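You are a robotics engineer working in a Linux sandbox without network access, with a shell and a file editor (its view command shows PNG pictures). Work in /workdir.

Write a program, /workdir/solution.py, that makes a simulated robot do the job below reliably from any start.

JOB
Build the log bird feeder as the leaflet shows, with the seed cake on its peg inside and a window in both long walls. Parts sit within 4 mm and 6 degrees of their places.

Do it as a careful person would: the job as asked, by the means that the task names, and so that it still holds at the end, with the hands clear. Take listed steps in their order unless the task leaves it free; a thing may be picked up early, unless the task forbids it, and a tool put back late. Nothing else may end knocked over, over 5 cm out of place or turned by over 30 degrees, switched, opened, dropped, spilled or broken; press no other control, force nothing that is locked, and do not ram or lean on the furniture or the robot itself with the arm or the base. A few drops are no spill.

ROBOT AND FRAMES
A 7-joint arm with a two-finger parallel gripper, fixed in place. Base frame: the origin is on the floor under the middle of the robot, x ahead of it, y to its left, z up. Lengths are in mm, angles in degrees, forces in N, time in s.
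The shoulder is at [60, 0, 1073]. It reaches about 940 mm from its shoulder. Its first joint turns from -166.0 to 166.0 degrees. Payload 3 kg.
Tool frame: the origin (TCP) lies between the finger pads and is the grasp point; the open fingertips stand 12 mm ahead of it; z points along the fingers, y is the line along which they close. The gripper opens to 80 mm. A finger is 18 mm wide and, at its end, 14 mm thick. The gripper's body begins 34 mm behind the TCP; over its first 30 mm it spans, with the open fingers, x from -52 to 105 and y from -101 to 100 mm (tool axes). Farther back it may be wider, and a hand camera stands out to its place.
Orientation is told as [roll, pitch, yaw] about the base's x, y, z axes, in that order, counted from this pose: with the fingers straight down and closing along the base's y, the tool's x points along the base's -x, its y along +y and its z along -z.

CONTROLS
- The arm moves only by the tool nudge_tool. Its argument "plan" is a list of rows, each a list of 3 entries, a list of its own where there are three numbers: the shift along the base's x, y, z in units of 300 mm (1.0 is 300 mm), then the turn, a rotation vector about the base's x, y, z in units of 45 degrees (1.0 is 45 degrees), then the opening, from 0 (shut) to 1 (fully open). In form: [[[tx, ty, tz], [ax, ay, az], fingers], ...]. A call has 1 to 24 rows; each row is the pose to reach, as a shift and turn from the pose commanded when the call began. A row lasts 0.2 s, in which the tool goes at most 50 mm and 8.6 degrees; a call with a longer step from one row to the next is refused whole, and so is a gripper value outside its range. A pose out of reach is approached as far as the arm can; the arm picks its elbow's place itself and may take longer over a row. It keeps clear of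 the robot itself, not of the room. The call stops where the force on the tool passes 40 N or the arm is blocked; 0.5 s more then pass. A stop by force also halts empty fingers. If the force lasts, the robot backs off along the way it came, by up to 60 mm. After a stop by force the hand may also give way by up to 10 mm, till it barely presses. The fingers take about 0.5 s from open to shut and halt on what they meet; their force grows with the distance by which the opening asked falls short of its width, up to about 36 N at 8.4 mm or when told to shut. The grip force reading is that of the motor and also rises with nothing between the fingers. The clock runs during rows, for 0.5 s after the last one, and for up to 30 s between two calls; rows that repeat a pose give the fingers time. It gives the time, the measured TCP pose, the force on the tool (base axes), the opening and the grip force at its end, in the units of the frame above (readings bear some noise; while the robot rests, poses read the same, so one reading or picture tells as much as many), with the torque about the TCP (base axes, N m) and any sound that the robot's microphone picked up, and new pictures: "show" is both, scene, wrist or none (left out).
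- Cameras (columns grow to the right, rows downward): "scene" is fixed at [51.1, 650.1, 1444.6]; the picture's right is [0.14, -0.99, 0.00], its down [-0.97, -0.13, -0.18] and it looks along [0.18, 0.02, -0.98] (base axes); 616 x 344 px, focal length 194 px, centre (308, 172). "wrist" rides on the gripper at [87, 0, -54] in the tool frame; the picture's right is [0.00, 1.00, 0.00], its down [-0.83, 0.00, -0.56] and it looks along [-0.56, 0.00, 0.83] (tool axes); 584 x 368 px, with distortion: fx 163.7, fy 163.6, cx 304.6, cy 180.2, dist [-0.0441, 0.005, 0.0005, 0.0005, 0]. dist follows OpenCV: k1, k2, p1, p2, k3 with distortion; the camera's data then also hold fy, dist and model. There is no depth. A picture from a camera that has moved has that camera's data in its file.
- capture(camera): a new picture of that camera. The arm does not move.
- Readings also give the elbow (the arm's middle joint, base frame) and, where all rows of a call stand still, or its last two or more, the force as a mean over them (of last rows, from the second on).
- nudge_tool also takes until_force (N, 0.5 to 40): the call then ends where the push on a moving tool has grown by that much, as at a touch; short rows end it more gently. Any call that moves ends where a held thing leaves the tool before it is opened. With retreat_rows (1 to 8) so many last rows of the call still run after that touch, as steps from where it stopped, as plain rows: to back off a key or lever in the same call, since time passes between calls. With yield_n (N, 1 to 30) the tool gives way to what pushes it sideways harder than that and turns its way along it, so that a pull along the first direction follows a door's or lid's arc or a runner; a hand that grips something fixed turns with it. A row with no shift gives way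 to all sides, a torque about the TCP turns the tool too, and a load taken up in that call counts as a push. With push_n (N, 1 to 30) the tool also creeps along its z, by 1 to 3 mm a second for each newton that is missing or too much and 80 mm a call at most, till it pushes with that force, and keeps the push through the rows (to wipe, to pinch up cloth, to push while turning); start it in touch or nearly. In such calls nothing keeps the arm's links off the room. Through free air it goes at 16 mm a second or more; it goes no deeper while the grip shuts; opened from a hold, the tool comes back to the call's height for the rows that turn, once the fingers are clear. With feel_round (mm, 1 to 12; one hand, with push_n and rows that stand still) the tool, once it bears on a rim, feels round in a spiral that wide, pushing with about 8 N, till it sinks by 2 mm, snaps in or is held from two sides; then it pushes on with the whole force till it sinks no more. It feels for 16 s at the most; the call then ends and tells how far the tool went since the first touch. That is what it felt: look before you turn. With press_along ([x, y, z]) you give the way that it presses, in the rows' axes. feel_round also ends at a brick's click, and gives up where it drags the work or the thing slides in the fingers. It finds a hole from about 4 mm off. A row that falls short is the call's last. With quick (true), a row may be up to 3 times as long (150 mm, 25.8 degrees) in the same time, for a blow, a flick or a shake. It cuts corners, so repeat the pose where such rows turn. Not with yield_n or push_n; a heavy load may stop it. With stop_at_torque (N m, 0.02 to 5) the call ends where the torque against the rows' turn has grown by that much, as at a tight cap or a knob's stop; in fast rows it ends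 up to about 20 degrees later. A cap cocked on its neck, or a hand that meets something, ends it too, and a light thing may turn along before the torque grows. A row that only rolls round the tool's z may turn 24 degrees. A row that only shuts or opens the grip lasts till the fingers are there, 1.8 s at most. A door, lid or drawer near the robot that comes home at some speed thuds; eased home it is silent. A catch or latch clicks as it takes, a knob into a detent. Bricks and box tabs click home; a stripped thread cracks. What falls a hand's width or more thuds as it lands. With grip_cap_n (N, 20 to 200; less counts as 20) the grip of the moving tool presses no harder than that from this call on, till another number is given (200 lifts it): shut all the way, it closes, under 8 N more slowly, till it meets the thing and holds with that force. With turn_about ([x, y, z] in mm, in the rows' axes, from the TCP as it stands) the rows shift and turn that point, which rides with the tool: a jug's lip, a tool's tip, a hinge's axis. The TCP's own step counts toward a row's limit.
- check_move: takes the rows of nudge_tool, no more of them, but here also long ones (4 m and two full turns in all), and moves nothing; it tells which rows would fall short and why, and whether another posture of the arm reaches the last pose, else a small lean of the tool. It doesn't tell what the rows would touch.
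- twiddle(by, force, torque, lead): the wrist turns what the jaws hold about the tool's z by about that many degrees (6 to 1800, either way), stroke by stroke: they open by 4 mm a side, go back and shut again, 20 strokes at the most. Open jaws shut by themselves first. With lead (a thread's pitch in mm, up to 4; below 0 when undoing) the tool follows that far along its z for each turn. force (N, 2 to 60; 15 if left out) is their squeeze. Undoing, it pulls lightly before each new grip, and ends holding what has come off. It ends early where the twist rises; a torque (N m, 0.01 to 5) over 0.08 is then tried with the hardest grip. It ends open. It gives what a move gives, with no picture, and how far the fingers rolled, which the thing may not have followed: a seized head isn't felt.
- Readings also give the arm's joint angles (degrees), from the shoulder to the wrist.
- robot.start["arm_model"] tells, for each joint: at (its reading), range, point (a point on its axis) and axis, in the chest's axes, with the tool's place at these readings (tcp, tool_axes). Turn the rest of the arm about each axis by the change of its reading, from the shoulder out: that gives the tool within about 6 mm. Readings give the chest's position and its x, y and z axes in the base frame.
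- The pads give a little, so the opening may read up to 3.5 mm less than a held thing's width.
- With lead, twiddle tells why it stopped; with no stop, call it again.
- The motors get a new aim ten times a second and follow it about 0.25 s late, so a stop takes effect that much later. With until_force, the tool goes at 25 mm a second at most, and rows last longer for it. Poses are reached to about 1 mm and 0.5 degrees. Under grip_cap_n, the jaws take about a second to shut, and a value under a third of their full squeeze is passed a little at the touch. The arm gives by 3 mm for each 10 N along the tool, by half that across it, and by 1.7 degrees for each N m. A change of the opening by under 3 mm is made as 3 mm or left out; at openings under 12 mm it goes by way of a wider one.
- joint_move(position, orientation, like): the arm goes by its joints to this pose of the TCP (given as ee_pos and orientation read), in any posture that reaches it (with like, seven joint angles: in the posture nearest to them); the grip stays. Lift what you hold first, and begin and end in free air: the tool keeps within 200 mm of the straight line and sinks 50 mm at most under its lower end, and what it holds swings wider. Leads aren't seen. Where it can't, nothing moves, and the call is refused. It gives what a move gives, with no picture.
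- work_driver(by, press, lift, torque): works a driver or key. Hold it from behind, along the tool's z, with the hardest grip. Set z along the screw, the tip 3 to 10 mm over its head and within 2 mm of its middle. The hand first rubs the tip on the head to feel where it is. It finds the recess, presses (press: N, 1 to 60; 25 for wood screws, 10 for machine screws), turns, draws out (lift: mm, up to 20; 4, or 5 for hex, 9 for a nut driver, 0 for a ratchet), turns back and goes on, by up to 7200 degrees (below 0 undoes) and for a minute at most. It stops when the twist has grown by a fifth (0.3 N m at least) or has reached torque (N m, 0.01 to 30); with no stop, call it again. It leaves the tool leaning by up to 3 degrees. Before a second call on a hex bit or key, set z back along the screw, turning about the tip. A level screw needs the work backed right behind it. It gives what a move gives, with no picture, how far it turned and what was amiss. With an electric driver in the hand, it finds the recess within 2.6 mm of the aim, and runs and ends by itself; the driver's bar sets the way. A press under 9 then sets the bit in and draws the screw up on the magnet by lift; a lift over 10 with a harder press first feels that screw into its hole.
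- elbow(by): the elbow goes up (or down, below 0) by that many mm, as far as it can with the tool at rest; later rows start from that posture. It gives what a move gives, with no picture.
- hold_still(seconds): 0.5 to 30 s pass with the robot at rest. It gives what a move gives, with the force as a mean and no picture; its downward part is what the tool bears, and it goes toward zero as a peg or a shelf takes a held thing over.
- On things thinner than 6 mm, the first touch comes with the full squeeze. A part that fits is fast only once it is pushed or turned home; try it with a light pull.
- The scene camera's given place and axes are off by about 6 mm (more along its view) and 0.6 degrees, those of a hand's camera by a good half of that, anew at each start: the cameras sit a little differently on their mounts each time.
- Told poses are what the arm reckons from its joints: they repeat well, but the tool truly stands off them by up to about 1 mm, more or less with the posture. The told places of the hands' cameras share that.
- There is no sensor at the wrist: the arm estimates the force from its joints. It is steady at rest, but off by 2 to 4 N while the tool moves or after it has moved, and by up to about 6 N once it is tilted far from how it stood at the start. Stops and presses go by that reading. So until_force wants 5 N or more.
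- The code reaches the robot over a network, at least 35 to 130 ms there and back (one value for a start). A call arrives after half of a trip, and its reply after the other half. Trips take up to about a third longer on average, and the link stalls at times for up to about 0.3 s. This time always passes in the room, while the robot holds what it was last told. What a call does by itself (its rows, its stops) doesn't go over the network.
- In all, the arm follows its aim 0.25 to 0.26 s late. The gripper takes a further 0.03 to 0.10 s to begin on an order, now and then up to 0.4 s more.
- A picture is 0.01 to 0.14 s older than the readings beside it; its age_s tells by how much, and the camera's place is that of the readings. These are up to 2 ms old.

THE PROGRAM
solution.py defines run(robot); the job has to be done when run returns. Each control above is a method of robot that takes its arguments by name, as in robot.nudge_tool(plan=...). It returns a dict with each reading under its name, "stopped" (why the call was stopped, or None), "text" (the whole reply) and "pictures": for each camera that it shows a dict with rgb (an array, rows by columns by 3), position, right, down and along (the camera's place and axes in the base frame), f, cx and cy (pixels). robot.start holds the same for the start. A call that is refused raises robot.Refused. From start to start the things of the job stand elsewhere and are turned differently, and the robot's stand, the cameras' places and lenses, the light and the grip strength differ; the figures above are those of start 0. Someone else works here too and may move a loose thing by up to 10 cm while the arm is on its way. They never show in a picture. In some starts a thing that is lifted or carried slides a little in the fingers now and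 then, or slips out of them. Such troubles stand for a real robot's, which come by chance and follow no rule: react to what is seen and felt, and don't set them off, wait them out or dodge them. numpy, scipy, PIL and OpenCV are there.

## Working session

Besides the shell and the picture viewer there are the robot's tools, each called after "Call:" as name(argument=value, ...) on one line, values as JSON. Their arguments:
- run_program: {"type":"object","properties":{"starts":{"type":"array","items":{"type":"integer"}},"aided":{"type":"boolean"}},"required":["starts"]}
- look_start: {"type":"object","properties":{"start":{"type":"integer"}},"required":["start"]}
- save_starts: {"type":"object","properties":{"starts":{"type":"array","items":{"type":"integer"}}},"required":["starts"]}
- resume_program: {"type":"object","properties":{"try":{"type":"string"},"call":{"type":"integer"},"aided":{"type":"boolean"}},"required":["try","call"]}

Start 0 reads:
t: 0.0
ee_pos: [-100.7, 381.5, 989.5]
orientation: [0.0, 0.0, 0.0]
wrist_force: [0.0, 0.0, 0.0]
torque: [0.0, 0.0, 0.0]
width: 80.0
finger_force: 0.0
joint angles: [106.3, -16.6, 6.6, 149.7, 2.6, 46.8, 110.8]
elbow: [53.9, -14.2, 1399.1]
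chest position: [-0.1, 0.1, 1072.9]
chest axes: [[1.0, 0.0002, 0.0], [-0.0002, 1.0, 0.0], [0.0, 0.0, 1.0]]
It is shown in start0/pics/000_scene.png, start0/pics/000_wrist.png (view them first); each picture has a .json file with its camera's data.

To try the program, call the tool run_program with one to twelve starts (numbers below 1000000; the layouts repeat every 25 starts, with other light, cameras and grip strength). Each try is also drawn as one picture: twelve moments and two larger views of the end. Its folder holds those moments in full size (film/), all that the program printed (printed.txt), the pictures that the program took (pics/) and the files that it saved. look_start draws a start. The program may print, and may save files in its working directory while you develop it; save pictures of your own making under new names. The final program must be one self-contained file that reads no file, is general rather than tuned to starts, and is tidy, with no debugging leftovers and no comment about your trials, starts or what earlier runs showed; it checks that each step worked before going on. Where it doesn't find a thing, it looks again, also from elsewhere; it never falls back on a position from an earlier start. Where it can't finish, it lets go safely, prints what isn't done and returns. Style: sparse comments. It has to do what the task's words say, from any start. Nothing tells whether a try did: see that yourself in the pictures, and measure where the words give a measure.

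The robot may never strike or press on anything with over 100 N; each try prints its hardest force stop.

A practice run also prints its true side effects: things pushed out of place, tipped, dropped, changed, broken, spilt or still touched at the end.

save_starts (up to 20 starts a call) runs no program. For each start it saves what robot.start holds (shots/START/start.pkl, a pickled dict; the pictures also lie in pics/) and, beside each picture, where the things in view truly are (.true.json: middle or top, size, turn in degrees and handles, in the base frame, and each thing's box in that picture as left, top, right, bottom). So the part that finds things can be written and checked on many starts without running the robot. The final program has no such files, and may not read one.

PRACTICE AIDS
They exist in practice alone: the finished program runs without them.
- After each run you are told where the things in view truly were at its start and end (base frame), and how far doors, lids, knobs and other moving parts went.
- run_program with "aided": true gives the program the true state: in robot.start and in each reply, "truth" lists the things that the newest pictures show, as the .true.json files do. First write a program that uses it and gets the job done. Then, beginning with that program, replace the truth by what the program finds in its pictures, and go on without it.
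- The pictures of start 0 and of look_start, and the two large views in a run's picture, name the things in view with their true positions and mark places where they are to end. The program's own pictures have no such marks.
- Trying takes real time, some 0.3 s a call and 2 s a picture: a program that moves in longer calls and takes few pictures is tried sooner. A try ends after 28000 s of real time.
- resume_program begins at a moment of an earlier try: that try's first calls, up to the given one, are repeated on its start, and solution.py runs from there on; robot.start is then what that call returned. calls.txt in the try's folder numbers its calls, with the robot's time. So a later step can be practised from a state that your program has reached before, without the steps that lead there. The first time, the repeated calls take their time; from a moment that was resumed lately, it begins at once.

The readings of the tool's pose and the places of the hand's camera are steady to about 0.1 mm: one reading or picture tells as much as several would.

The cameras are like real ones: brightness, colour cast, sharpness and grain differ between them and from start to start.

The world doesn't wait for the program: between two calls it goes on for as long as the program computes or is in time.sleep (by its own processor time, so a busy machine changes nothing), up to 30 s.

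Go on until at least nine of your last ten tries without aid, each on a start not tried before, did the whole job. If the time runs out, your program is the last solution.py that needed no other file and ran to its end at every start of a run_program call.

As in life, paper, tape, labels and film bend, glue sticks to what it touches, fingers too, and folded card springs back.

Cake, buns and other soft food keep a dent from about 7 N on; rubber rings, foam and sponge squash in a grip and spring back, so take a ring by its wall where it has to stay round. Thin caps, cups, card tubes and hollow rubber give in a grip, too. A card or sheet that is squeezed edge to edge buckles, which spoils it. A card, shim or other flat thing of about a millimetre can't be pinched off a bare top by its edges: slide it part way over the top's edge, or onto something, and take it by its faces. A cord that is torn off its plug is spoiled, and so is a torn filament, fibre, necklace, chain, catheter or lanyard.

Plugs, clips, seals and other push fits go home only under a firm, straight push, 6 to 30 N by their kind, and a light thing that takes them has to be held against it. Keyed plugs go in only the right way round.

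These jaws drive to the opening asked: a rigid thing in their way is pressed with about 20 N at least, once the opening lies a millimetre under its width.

```bash
cd /workdir; ls -laR . | head -50; cat start0/pics/*.json; nproc; free -g; python3 --version
```

```text
.:
total 16
drwxr-xr-x  4 agent agent 4096 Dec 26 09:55 .
drwxr-xr-x 22 root  root  4096 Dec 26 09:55 ..
drwxr-xr-x  2 agent agent 4096 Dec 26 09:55 pics
drwxr-xr-x  3 agent agent 4096 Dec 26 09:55 start0

./pics:
total 8
drwxr-xr-x 2 agent agent 4096 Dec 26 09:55 .
drwxr-xr-x 4 agent agent 4096 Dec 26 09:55 ..

./start0:
total 12
drwxr-xr-x 3 agent agent 4096 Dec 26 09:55 .
drwxr-xr-x 4 agent agent 4096 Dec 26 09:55 ..
drwxr-xr-x 2 agent agent 4096 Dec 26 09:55 pics

./start0/pics:
total 720
drwxr-xr-x 2 agent agent   4096 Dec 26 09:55 .
drwxr-xr-x 3 agent agent   4096 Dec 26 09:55 ..
-rw-r--r-- 1 agent agent    195 Jan  1  1970 000_scene.json
-rw-r--r-- 1 agent agent 394054 Jan  1  1970 000_scene.png
-rw-r--r-- 1 agent agent    272 Jan  1  1970 000_wrist.json
-rw-r--r-- 1 agent agent 322868 Jan  1  1970 000_wrist.png
{"position": [51.1, 650.1, 1444.6], "right": [0.1355, -0.9908, 0.0], "down": [-0.9741, -0.1333, -0.1826], "along": [0.1809, 0.0247, -0.9832], "f": 193.9, "cx": 308.0, "cy": 172.0, "age_s": 0.024}{"position": [-187.6, 380.2, 1043.1], "right": [-0.0015, 1.0, -0.0006], "down": [0.8269, 0.0017, 0.5625], "along": [0.5625, 0.0003, -0.8269], "f": 163.7, "cx": 304.6, "cy": 180.2, "fy": 163.6, "dist": [-0.0441, 0.005, 0.0005, 0.0005, 0], "model": "radial", "age_s": 0.039}2
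               total        used        free      shared  buff/cache   available
Mem:               3           0           3           0           0           3
Swap:              0           0           0
Python 3.13.15
```

View /workdir/start0/pics/000_scene.png

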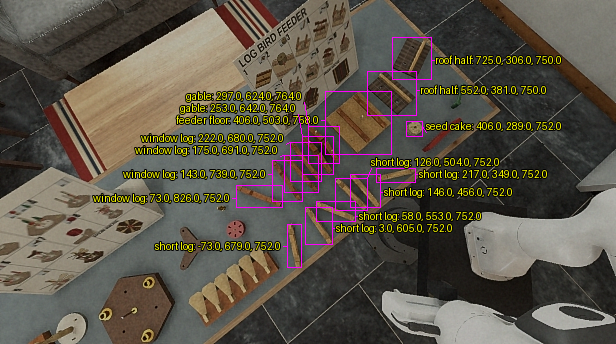

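View /workdir/start0/pics/000_wrist.png

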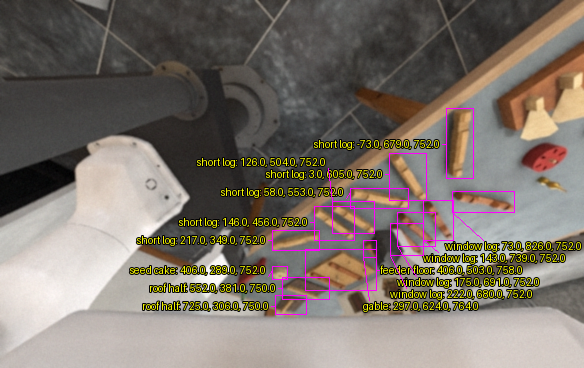

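Call:
save_starts(starts=[0,1,2,3,4,5,6,7,8,9,10,11,12])

```text
shots/0: start.pkl, pics/000_scene.true.json, pics/000_wrist.true.json
shots/1: start.pkl, 
shots/2: start.pkl, 
shots/3: start.pkl, pics/000_scene.true.json, pics/000_wrist.true.json
shots/4: start.pkl, pics/000_scene.true.json, pics/000_wrist.true.json
shots/5: start.pkl, 
shots/6: start.pkl, 
shots/7: start.pkl, 
shots/8: start.pkl, pics/000_scene.true.json, pics/000_wrist.true.json
shots/9: start.pkl, 
shots/10: start.pkl, 
shots/11: start.pkl, 
shots/12: start.pkl, 
```

Call:
look_start(start=1)

```text
t: 0.0
ee_pos: [503.4, -24.0, 1055.8]
orientation: [0.0, 0.0, 0.0]
wrist_force: [0.0, 0.0, 0.0]
torque: [0.0, 0.0, 0.0]
width: 80.1
finger_force: 0.0
joint angles: [-1.3, -16.8, -1.7, 139.3, -0.6, 57.5, -2.6]
elbow: [48.1, -1.9, 1398.9]
chest position: [0.1, -0.0, 1073.1]
chest axes: [[1.0, -0.0004, 0.0], [0.0004, 1.0, 0.0], [0.0, 0.0, 1.0]]
pictures: runs/002_start1/pics/000_scene.png, runs/002_start1/pics/000_wrist.png
```

```bash
cd /workdir; ls -R shots | head -60; cat shots/0/pics/000_scene.true.json; python3 -c "
import pickle
d=pickle.load(open('shots/0/start.pkl','rb'))
for k,v in d.items():
    if k!='pictures': print(k, v)
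for c,p in d['pictures'].items():
    print(c,{k:(v if k!='rgb' else v.shape) for k,v in p.items()})
"; pip list 2>/dev/null
```

```text
shots:
0
1
10
11
12
2
3
4
5
6
7
8
9

shots/0:
pics
start.pkl

shots/0/pics:
000_scene.json
000_scene.png
000_scene.true.json
000_wrist.json
000_wrist.png
000_wrist.true.json

shots/1:
pics
start.pkl

shots/1/pics:
000_scene.json
000_scene.png
000_wrist.json
000_wrist.png

shots/10:
pics
start.pkl

shots/10/pics:
000_scene.json
000_scene.png
000_wrist.json
000_wrist.png

shots/11:
pics
start.pkl

shots/11/pics:
000_scene.json
000_scene.png
000_wrist.json
000_wrist.png

shots/12:
pics
start.pkl
{"time_s": 0.0, "things": [{"name": "feeder floor", "centre": [406.0, 503.0, 758.0], "size": [180.0, 180.0, 36.0], "yaw": -131.0, "tilt": 0, "foot_top_z": [740.0, 776.0], "box": [325, 91, 391, 154]}, {"name": "seed cake", "centre": [406.0, 289.0, 752.0], "size": [50.0, 50.0, 24.0], "yaw": -23.0, "tilt": 0, "foot_top_z": [740.0, 764.0], "box": [406, 121, 422, 136]}, {"name": "short log", "centre": [-73.0, 679.0, 752.0], "size": [138.0, 18.0, 24.0], "yaw": -158.0, "tilt": 0, "foot_top_z": [740.0, 764.0], "box": [287, 224, 301, 267]}, {"name": "short log", "centre": [3.0, 605.0, 752.0], "size": [138.0, 18.0, 24.0], "yaw": -137.0, "tilt": 0, "foot_top_z": [740.0, 764.0], "box": [305, 207, 332, 244]}, {"name": "window log", "centre": [73.0, 826.0, 752.0], "size": [166.0, 18.0, 24.0], "yaw": 77.0, "tilt": 0, "foot_top_z": [740.0, 764.0], "box": [236, 185, 282, 207]}, {"name": "window log", "centre": [143.0, 739.0, 752.0], "size": [166.0, 18.0, 24.0], "yaw": 43.0, "tilt": 0, "foot_top_z": [740.0, 764.0], "box": [272, 160, 302, 201]}, {"name": "short log", "centre": [58.0, 553.0, 752.0], "size": [138.0, 18.0, 24.0], "yaw": 76.0, "tilt": 0, "foot_top_z": [740.0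, 764.0], "box": [316, 201, 355, 221]}, {"name": "short log", "centre": [217.0, 349.0, 752.0], "size": [138.0, 18.0, 24.0], "yaw": -69.0, "tilt": 0, "foot_top_z": [740.0, 764.0], "box": [376, 168, 415, 182]}, {"name": "window log", "centre": [175.0, 691.0, 752.0], "size": [166.0, 18.0, 24.0], "yaw": 50.0, "tilt": 180, "foot_top_z": [740.0, 764.0], "box": [284, 155, 318, 192]}, {"name": "window log", "centre": [222.0, 680.0, 752.0], "size": [166.0, 18.0, 24.0], "yaw": 45.0, "tilt": 180, "foot_top_z": [740.0, 764.0], "box": [290, 142, 321, 181]}, {"name": "short log", "centre": [126.0, 504.0, 752.0], "size": [138.0, 18.0, 24.0], "yaw": 52.0, "tilt": 0, "foot_top_z": [740.0, 764.0], "box": [335, 178, 367, 210]}, {"name": "short log", "centre": [146.0, 456.0, 752.0], "size": [138.0, 18.0, 24.0], "yaw": 47.0, "tilt": 0, "foot_top_z": [740.0, 764.0], "box": [350, 174, 380, 207]}, {"name": "gable", "centre": [253.0, 642.0, 764.0], "size": [166.0, 18.0, 49.0], "yaw": -135.0, "tilt": 0, "foot_top_z": [740.0, 789.0], "box": [302, 136, 333, 174]}, {"name": "roof half", "centre": [552.0, 381.0, 750.0], "size": [106.0, 164.0, 21.0], "yaw": -38.0, "tilt": 0, "foot_top_z": [740.0, 761.0], "box": [367, 71, 416, 115]}, {"name": "gable", "centre": [297.0, 624.0, 764.0], "size": [166.0, 18.0, 49.0], "yaw": 46.0, "tilt": 0, "foot_top_z": [740.0, 789.0], "box": [308, 126, 339, 163]}, {"name": "roof half", "centre": [725.0, 306.0, 750.0], "size": [106.0, 164.0, 21.0], "yaw": -110.0, "tilt": 0, "foot_top_z": [740.0, 761.0], "box": [392, 37, 431, 79]}]}stopped None
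text t: 0.0
ee_pos: [-100.7, 381.5, 989.5]
orientation: [0.0, 0.0, 0.0]
wrist_force: [0.0, 0.0, 0.0]
torque: [0.0, 0.0, 0.0]
width: 80.0
finger_force: 0.0
joint angles: [106.3, -16.6, 6.6, 149.7, 2.6, 46.8, 110.8]
elbow: [53.9, -14.2, 1399.1]
chest position: [-0.1, 0.1, 1072.9]
chest axes: [[1.0, 0.0002, 0.0], [-0.0002, 1.0, 0.0], [0.0, 0.0, 1.0]]
t 0.0
ee_pos [-100.7, 381.5, 989.5]
orientation [0.0, 0.0, 0.0]
wrist_force [0.0, 0.0, 0.0]
torque [0.0, 0.0, 0.0]
width 80.0
finger_force 0.0
joint angles [106.3, -16.6, 6.6, 149.7, 2.6, 46.8, 110.8]
elbow [53.9, -14.2, 1399.1]
chest position [-0.1, 0.1, 1072.9]
chest axes [[1.0, 0.0002, 0.0], [-0.0002, 1.0, 0.0], [0.0, 0.0, 1.0]]
arm_model {'at': [106.32, -16.58, 6.59, 149.69, 2.58, 46.82, 110.85], 'range': [[-164.0, 164.0], [-99.0, 99.0], [-164.0, 164.0], [6.0, 174.0], [-164.0, 164.0], [-33.0, 179.0], [-209.0, 119.0]], 'point': [[60.0, 0.0, 0.0], [60.0, 0.0, 0.0], [85.3, -86.5, 302.9], [54.2, -13.8, 326.2], [-69.2, 299.2, 123.6], [-69.2, 299.2, 123.6], [-100.6, 381.4, 16.6]], 'axis': [[0.0, 0.0, 1.0], [-0.9597, -0.2811, 0.0], [0.0802, -0.2739, 0.9584], [-0.9224, -0.3848, -0.0328], [-0.2599, 0.6813, -0.6843], [-0.9343, -0.3564, 0.0001], [-0.0001, 0.0, -1.0]], 'slides': [False, False, False, False, False, False, False], 'tcp': [-100.6, 381.4, -83.4], 'tool_axes': [[-1.0, -0.0006, 0.0], [-0.0006, 1.0, 0.0], [-0.0001, 0.0, -1.0]]}
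scene {'position': array([  51.1,  650.1, 1444.6]), 'right': array([ 0.1355, -0.9908,  0.    ]), 'down': array([-0.9741, -0.1333, -0.1826]), 'along': array([ 0.1809,  0.0247, -0.9832]), 'f': 193.9, 'cx': 308.0, 'cy': 172.0, 'age_s': 0.024, 'rgb': (344, 616, 3)}
wrist {'position': array([-187.6,  380.2, 1043.1]), 'right': array([-1.5e-03,  1.0e+00, -6.0e-04]), 'down': array([0.8269, 0.0017, 0.5625]), 'along': array([ 5.625e-01,  3.000e-04, -8.269e-01]), 'f': 163.7, 'cx': 304.6, 'cy': 180.2, 'fy': 163.6, 'dist': array([-0.0441,  0.005 ,  0.0005,  0.0005,  0.    ]), 'model': 'radial', 'age_s': 0.039, 'rgb': (368, 584, 3)}
```

View /workdir/runs/002_start1/pics/000_scene.png

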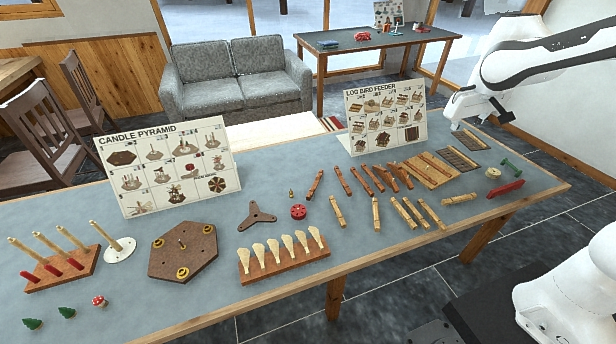

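View /workdir/runs/002_start1/pics/000_wrist.png

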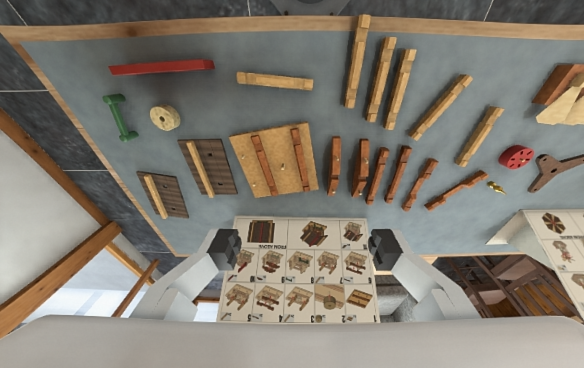

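Call:
save_starts(starts=[13,14,15,16,17,18,19,20,21,22,23,24])

```text
shots/13: start.pkl, pics/000_scene.true.json, pics/000_wrist.true.json
shots/14: start.pkl, pics/000_scene.true.json, pics/000_wrist.true.json
shots/15: start.pkl, pics/000_scene.true.json, pics/000_wrist.true.json
shots/16: start.pkl, 
shots/17: start.pkl, 
shots/18: start.pkl, 
shots/19: start.pkl, 
shots/20: start.pkl, pics/000_scene.true.json, pics/000_wrist.true.json
shots/21: start.pkl, 
shots/22: start.pkl, pics/000_scene.true.json, pics/000_wrist.true.json
shots/23: start.pkl, pics/000_scene.true.json, pics/000_wrist.true.json
shots/24: start.pkl, pics/000_scene.true.json, pics/000_wrist.true.json
```

```bash
cd /workdir; mkdir -p w; cat > w/mont.py <<'E'
import pickle,cv2,numpy as np,sys
for g in range(5):
    rows=[]
    for s in range(g*5,g*5+5):
        d=pickle.load(open(f'shots/{s}/start.pkl','rb'))
        a=d['pictures']['scene']; b=d['pictures']['wrist']
        print(s,d['ee_pos'],d['orientation'],d['joint angles'],d['chest position'],'|',a['position'],a['along'],a['f'],a['rgb'].shape,'|',b['position']-d['ee_pos'],b['along'],b['f'],b['cx'],b['cy'],b['rgb'].shape,b.get('dist'))
        im=np.zeros((380,1240,3),np.uint8)
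        x=a['rgb'][:380,:640];im[:x.shape[0],:x.shape[1]]=x
        x=b['rgb'][:380,:600];im[:x.shape[0],640:640+x.shape[1]]=x
        cv2.putText(im,str(s),(5,25),0,1,(255,255,0),2)
        rows.append(im)
    cv2.imwrite(f'w/m{g}.png',np.vstack(rows)[:,:,::-1])
E
python3 w/mont.py; ls shots/*/pics/*true*
```

```text
0 [-100.7, 381.5, 989.5] [0.0, 0.0, 0.0] [106.3, -16.6, 6.6, 149.7, 2.6, 46.8, 110.8] [-0.1, 0.1, 1072.9] | [  51.1  650.1 1444.6] [ 0.1809  0.0247 -0.9832] 193.9 (344, 616, 3) | [-86.9  -1.3  53.6] [ 5.625e-01  3.000e-04 -8.269e-01] 163.7 304.6 180.2 (368, 584, 3) [-0.0441  0.005   0.0005  0.0005  0.    ]
1 [503.4, -24.0, 1055.8] [0.0, 0.0, 0.0] [-1.3, -16.8, -1.7, 139.3, -0.6, 57.5, -2.6] [0.1, -0.0, 1073.1] | [  54.1  648.5 1446.1] [ 0.6984 -0.2487 -0.6711] 240.7 (344, 616, 3) | [-85.6   0.2  53.7] [ 5.631e-01 -1.000e-04 -8.264e-01] 163.7 304.6 180.2 (368, 584, 3) [-0.0441  0.005   0.0005  0.0005  0.    ]
2 [432.5, 219.9, 1069.9] [0.0, 0.0, 0.0] [28.7, -19.7, 1.7, 139.9, 0.7, 59.9, 30.0] [-0.1, 0.1, 1073.0] | [ 221.4  648.5 1444.5] [ 0.239  -0.2662 -0.9338] 189.6 (344, 616, 3) | [-86.3   0.8  53.8] [ 0.5629 -0.0009 -0.8266] 163.7 304.6 180.2 (368, 584, 3) [-0.0441  0.005   0.0005  0.0005  0.    ]
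3 [480.2, 280.3, 986.9] [0.0, 0.0, 0.0] [33.3, -1.0, 0.4, 133.1, 0.0, 47.9, 33.7] [-0.1, -0.0, 1072.8] | [  53.6  499.3 1285.5] [ 0.6224 -0.1169 -0.7739] 222.1 (344, 616, 3) | [-86.8   0.9  53.6] [ 5.635e-01  4.000e-04 -8.261e-01] 163.7 304.6 180.2 (368, 584, 3) [-0.0441  0.005   0.0005  0.0005  0.    ]
4 [375.9, 385.3, 996.0] [0.0, 0.0, 0.0] [48.3, -3.0, 2.3, 134.0, 0.2, 49.0, 50.6] [0.1, -0.1, 1072.8] | [ 218.9  648.  1285. ] [-0.2014 -0.3391 -0.9189] 202.5 (344, 616, 3) | [-86.3   0.7  53.7] [ 0.5626 -0.0009 -0.8267] 163.7 304.6 180.2 (368, 584, 3) [-0.0441  0.005   0.0005  0.0005  0.    ]
5 [352.3, 334.0, 1062.7] [0.1, -0.1, 0.0] [48.6, -17.3, 0.2, 138.7, 0.0, 58.5, 48.7] [0.1, 0.1, 1072.9] | [  51.3  650.6 1284.3] [ 0.2242  0.0954 -0.9699] 184.4 (344, 616, 3) | [-85.9   0.7  53.4] [ 0.563   0.0019 -0.8264] 163.7 304.6 180.2 (368, 584, 3) [-0.0441  0.005   0.0005  0.0005  0.    ]
6 [-60.0, 406.2, 1028.1] [0.0, 0.1, 0.0] [74.3, -21.5, 31.4, 144.8, 13.6, 54.5, 95.9] [0.0, 0.0, 1073.1] | [  52.3  501.5 1447. ] [ 0.3856  0.2585 -0.8857] 184.4 (344, 616, 3) | [-86.6  -0.7  53.8] [ 0.5617 -0.0021 -0.8273] 163.7 304.6 180.2 (368, 584, 3) [-0.0441  0.005   0.0005  0.0005  0.    ]
7 [383.1, 297.7, 1085.5] [0.0, 0.0, 0.0] [41.8, -19.3, 0.8, 137.1, 0.3, 62.2, 42.4] [-0.1, -0.0, 1073.0] | [  51.7  647.9 1445.1] [ 0.2907 -0.3558 -0.8882] 184.4 (344, 616, 3) | [-87.4   0.   53.6] [ 0.5619  0.001  -0.8272] 163.7 304.6 180.2 (368, 584, 3) [-0.0441  0.005   0.0005  0.0005  0.    ]
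8 [487.7, 84.4, 1054.8] [0.0, 0.0, 0.0] [10.5, -18.2, 0.6, 140.7, 0.2, 57.5, 11.1] [-0.1, 0.1, 1073.1] | [ 221.2  647.6 1444.8] [ 0.2031 -0.4072 -0.8905] 193.7 (344, 616, 3) | [-86.7   1.4  53.9] [ 0.5621 -0.0015 -0.8271] 163.7 304.6 180.2 (368, 584, 3) [-0.0441  0.005   0.0005  0.0005  0.    ]
9 [348.8, 438.1, 1033.3] [0.0, -0.1, 0.0] [56.5, -1.6, 0.1, 126.3, -0.1, 55.2, 56.7] [-0.0, 0.1, 1072.9] | [ 222.  -495.2 1447.8] [ 0.3449  0.8308 -0.4369] 277.1 (344, 616, 3) | [-87.    1.5  53.7] [ 0.5634 -0.     -0.8262] 163.7 304.6 180.2 (368, 584, 3) [-0.0441  0.005   0.0005  0.0005  0.    ]
10 [185.4, 462.6, 995.4] [0.0, 0.0, 0.1] [74.8, -5.9, 0.0, 137.5, 0.0, 48.4, 74.8] [0.1, 0.1, 1073.0] | [ 219.2  647.4 1285.2] [-0.1454 -0.4436 -0.8844] 195.8 (344, 616, 3) | [-85.7  -0.4  53.7] [ 0.5627  0.0012 -0.8266] 163.7 304.6 180.2 (368, 584, 3) [-0.0441  0.005   0.0005  0.0005  0.    ]
11 [268.3, 401.0, 1007.9] [-0.1, 0.0, -0.1] [61.9, -11.6, 0.7, 141.7, 0.2, 50.0, 62.6] [0.1, 0.0, 1073.1] | [ 401.8 -496.1 1446.3] [ 0.301   0.6636 -0.6848] 225.7 (344, 616, 3) | [-86.   -0.7  53.8] [ 5.622e-01 -7.000e-04 -8.270e-01] 163.7 304.6 180.2 (368, 584, 3) [-0.0441  0.005   0.0005  0.0005  0.    ]
12 [547.4, 62.0, 1044.4] [0.0, 0.0, -0.1] [6.8, -7.8, 0.4, 131.7, 0.1, 56.1, 7.3] [-0.0, 0.0, 1072.9] | [  51.2  646.2 1286. ] [ 0.1986 -0.6503 -0.7333] 204.7 (344, 616, 3) | [-87.6  -0.6  53.9] [ 0.5633 -0.0011 -0.8262] 163.7 304.6 180.2 (368, 584, 3) [-0.0441  0.005   0.0005  0.0005  0.    ]
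13 [290.3, 391.2, 1000.0] [0.0, -0.1, 0.1] [59.0, -10.6, 0.5, 141.9, 0.1, 48.6, 59.4] [0.2, 0.1, 1073.0] | [ 398.6 -495.3 1286.8] [-0.2363  0.8097 -0.5372] 265.3 (344, 616, 3) | [-87.6  -1.   53.7] [ 0.562   0.0013 -0.8271] 163.7 304.6 180.2 (368, 584, 3) [-0.0441  0.005   0.0005  0.0005  0.    ]
14 [471.2, -115.2, 996.7] [0.0, 0.0, -0.1] [6.3, -16.0, -22.0, 146.8, -7.9, 48.4, -9.6] [-0.1, -0.1, 1073.1] | [  54.  -497.9 1286.7] [ 0.6902  0.3591 -0.6283] 212.4 (344, 616, 3) | [-86.3   1.   53.8] [ 5.624e-01 -2.000e-04 -8.269e-01] 163.7 304.6 180.2 (368, 584, 3) [-0.0441  0.005   0.0005  0.0005  0.    ]
15 [-78.8, 459.7, 1006.1] [0.0, 0.0, 0.0] [54.4, -10.8, 51.6, 136.5, 11.0, 50.8, 98.5] [0.1, 0.0, 1073.1] | [ 397.9  647.6 1285.1] [-0.3542 -0.4133 -0.8389] 204.7 (344, 616, 3) | [-87.3   0.3  53.7] [ 5.644e-01 -3.000e-04 -8.256e-01] 163.7 304.6 180.2 (368, 584, 3) [-0.0441  0.005   0.0005  0.0005  0.    ]
16 [12.3, 439.7, 1038.7] [0.0, 0.0, 0.0] [53.1, -21.3, 41.4, 140.6, 16.6, 56.8, 83.2] [0.1, 0.2, 1072.9] | [  50.5  648.7 1444.6] [ 0.084  -0.2171 -0.9725] 215.6 (344, 616, 3) | [-85.8  -0.2  53.9] [ 0.5632  0.0022 -0.8263] 163.7 304.6 180.2 (368, 584, 3) [-0.0441  0.005   0.0005  0.0005  0.    ]
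17 [347.5, 412.0, 1066.1] [0.0, 0.0, 0.0] [54.5, -7.3, 0.6, 127.9, 0.1, 59.4, 55.1] [0.1, -0.0, 1072.9] | [  51.6  649.9 1284.4] [ 0.2869 -0.0242 -0.9576] 184.4 (344, 616, 3) | [-87.8  -0.3  53.3] [ 0.5636 -0.0011 -0.8261] 163.7 304.6 180.2 (368, 584, 3) [-0.0441  0.005   0.0005  0.0005  0.    ]
18 [-91.5, 399.8, 985.2] [0.0, 0.0, -0.1] [84.7, -15.0, 26.2, 147.4, 9.1, 46.5, 103.9] [-0.0, -0.1, 1073.1] | [ 398.5  647.6 1284.9] [-0.2666 -0.4005 -0.8766] 184.6 (344, 616, 3) | [-86.5   1.2  53.7] [ 5.614e-01 -6.000e-04 -8.276e-01] 163.7 304.6 180.2 (368, 584, 3) [-0.0441  0.005   0.0005  0.0005  0.    ]
19 [346.8, 335.4, 1083.9] [0.0, 0.0, 0.0] [49.3, -18.9, 0.1, 137.0, 0.0, 61.9, 49.4] [0.1, -0.1, 1073.1] | [ 400.1  648.5 1455.7] [ 0.0091 -0.2521 -0.9677] 215.7 (344, 616, 3) | [-86.5  -0.9  53.5] [ 5.619e-01 -2.000e-04 -8.272e-01] 163.7 304.6 180.2 (368, 584, 3) [-0.0441  0.005   0.0005  0.0005  0.    ]
20 [357.7, 328.8, 1078.7] [0.1, 0.0, 0.0] [47.8, -18.3, 0.0, 137.2, 0.1, 61.0, 47.8] [0.0, 0.0, 1072.9] | [  52.   501.  1284.5] [ 0.329   0.1722 -0.9285] 184.4 (344, 616, 3) | [-87.7  -1.   53.7] [ 0.5633  0.003  -0.8262] 163.7 304.6 180.2 (368, 584, 3) [-0.0441  0.005   0.0005  0.0005  0.    ]
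21 [327.4, 454.3, 1057.2] [0.0, 0.0, 0.1] [59.1, -2.7, 0.4, 123.9, 0.0, 58.8, 59.4] [0.0, -0.1, 1072.9] | [ 398.  -496.3 1445.9] [-0.3394  0.6323 -0.6964] 273.9 (344, 616, 3) | [-87.8  -0.8  53.6] [ 0.5632  0.0014 -0.8264] 163.7 304.6 180.2 (368, 584, 3) [-0.0441  0.005   0.0005  0.0005  0.    ]
22 [191.0, 416.2, 1014.6] [0.0, 0.0, 0.0] [72.2, -14.9, 0.3, 144.0, 0.1, 51.0, 72.4] [0.0, 0.2, 1073.1] | [ 398.7  647.4 1284.9] [-0.2074 -0.4402 -0.8737] 205.3 (344, 616, 3) | [-86.9  -1.2  53.8] [ 0.5624 -0.0009 -0.8269] 163.7 304.6 180.2 (368, 584, 3) [-0.0441  0.005   0.0005  0.0005  0.    ]
23 [534.7, -69.8, 1077.5] [0.0, -0.1, -0.1] [-2.4, -11.9, -5.7, 130.9, -1.3, 60.8, -7.2] [-0.1, -0.0, 1073.2] | [ 218.1 -646.5 1445.7] [-0.3244  0.5923 -0.7375] 190.9 (344, 616, 3) | [-87.1   1.5  53.7] [ 5.631e-01 -2.000e-04 -8.263e-01] 163.7 304.6 180.2 (368, 584, 3) [-0.0441  0.005   0.0005  0.0005  0.    ]
24 [360.9, 427.9, 1039.7] [0.0, 0.0, 0.0] [54.5, -2.2, 0.4, 126.1, 0.0, 56.2, 54.9] [0.0, -0.1, 1072.9] | [ 397.  -495.3 1290.6] [-0.5109  0.8152 -0.2728] 184.4 (344, 616, 3) | [-85.8   0.9  53.6] [ 5.632e-01  5.000e-04 -8.264e-01] 163.7 304.6 180.2 (368, 584, 3) [-0.0441  0.005   0.0005  0.0005  0.    ]
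shots/0/pics/000_scene.true.json
shots/0/pics/000_wrist.true.json
shots/13/pics/000_scene.true.json
shots/13/pics/000_wrist.true.json
shots/14/pics/000_scene.true.json
shots/14/pics/000_wrist.true.json
shots/15/pics/000_scene.true.json
shots/15/pics/000_wrist.true.json
shots/20/pics/000_scene.true.json
shots/20/pics/000_wrist.true.json
shots/22/pics/000_scene.true.json
shots/22/pics/000_wrist.true.json
shots/23/pics/000_scene.true.json
shots/23/pics/000_wrist.true.json
shots/24/pics/000_scene.true.json
shots/24/pics/000_wrist.true.json
shots/3/pics/000_scene.true.json
shots/3/pics/000_wrist.true.json
shots/4/pics/000_scene.true.json
shots/4/pics/000_wrist.true.json
shots/8/pics/000_scene.true.json
shots/8/pics/000_wrist.true.json
```

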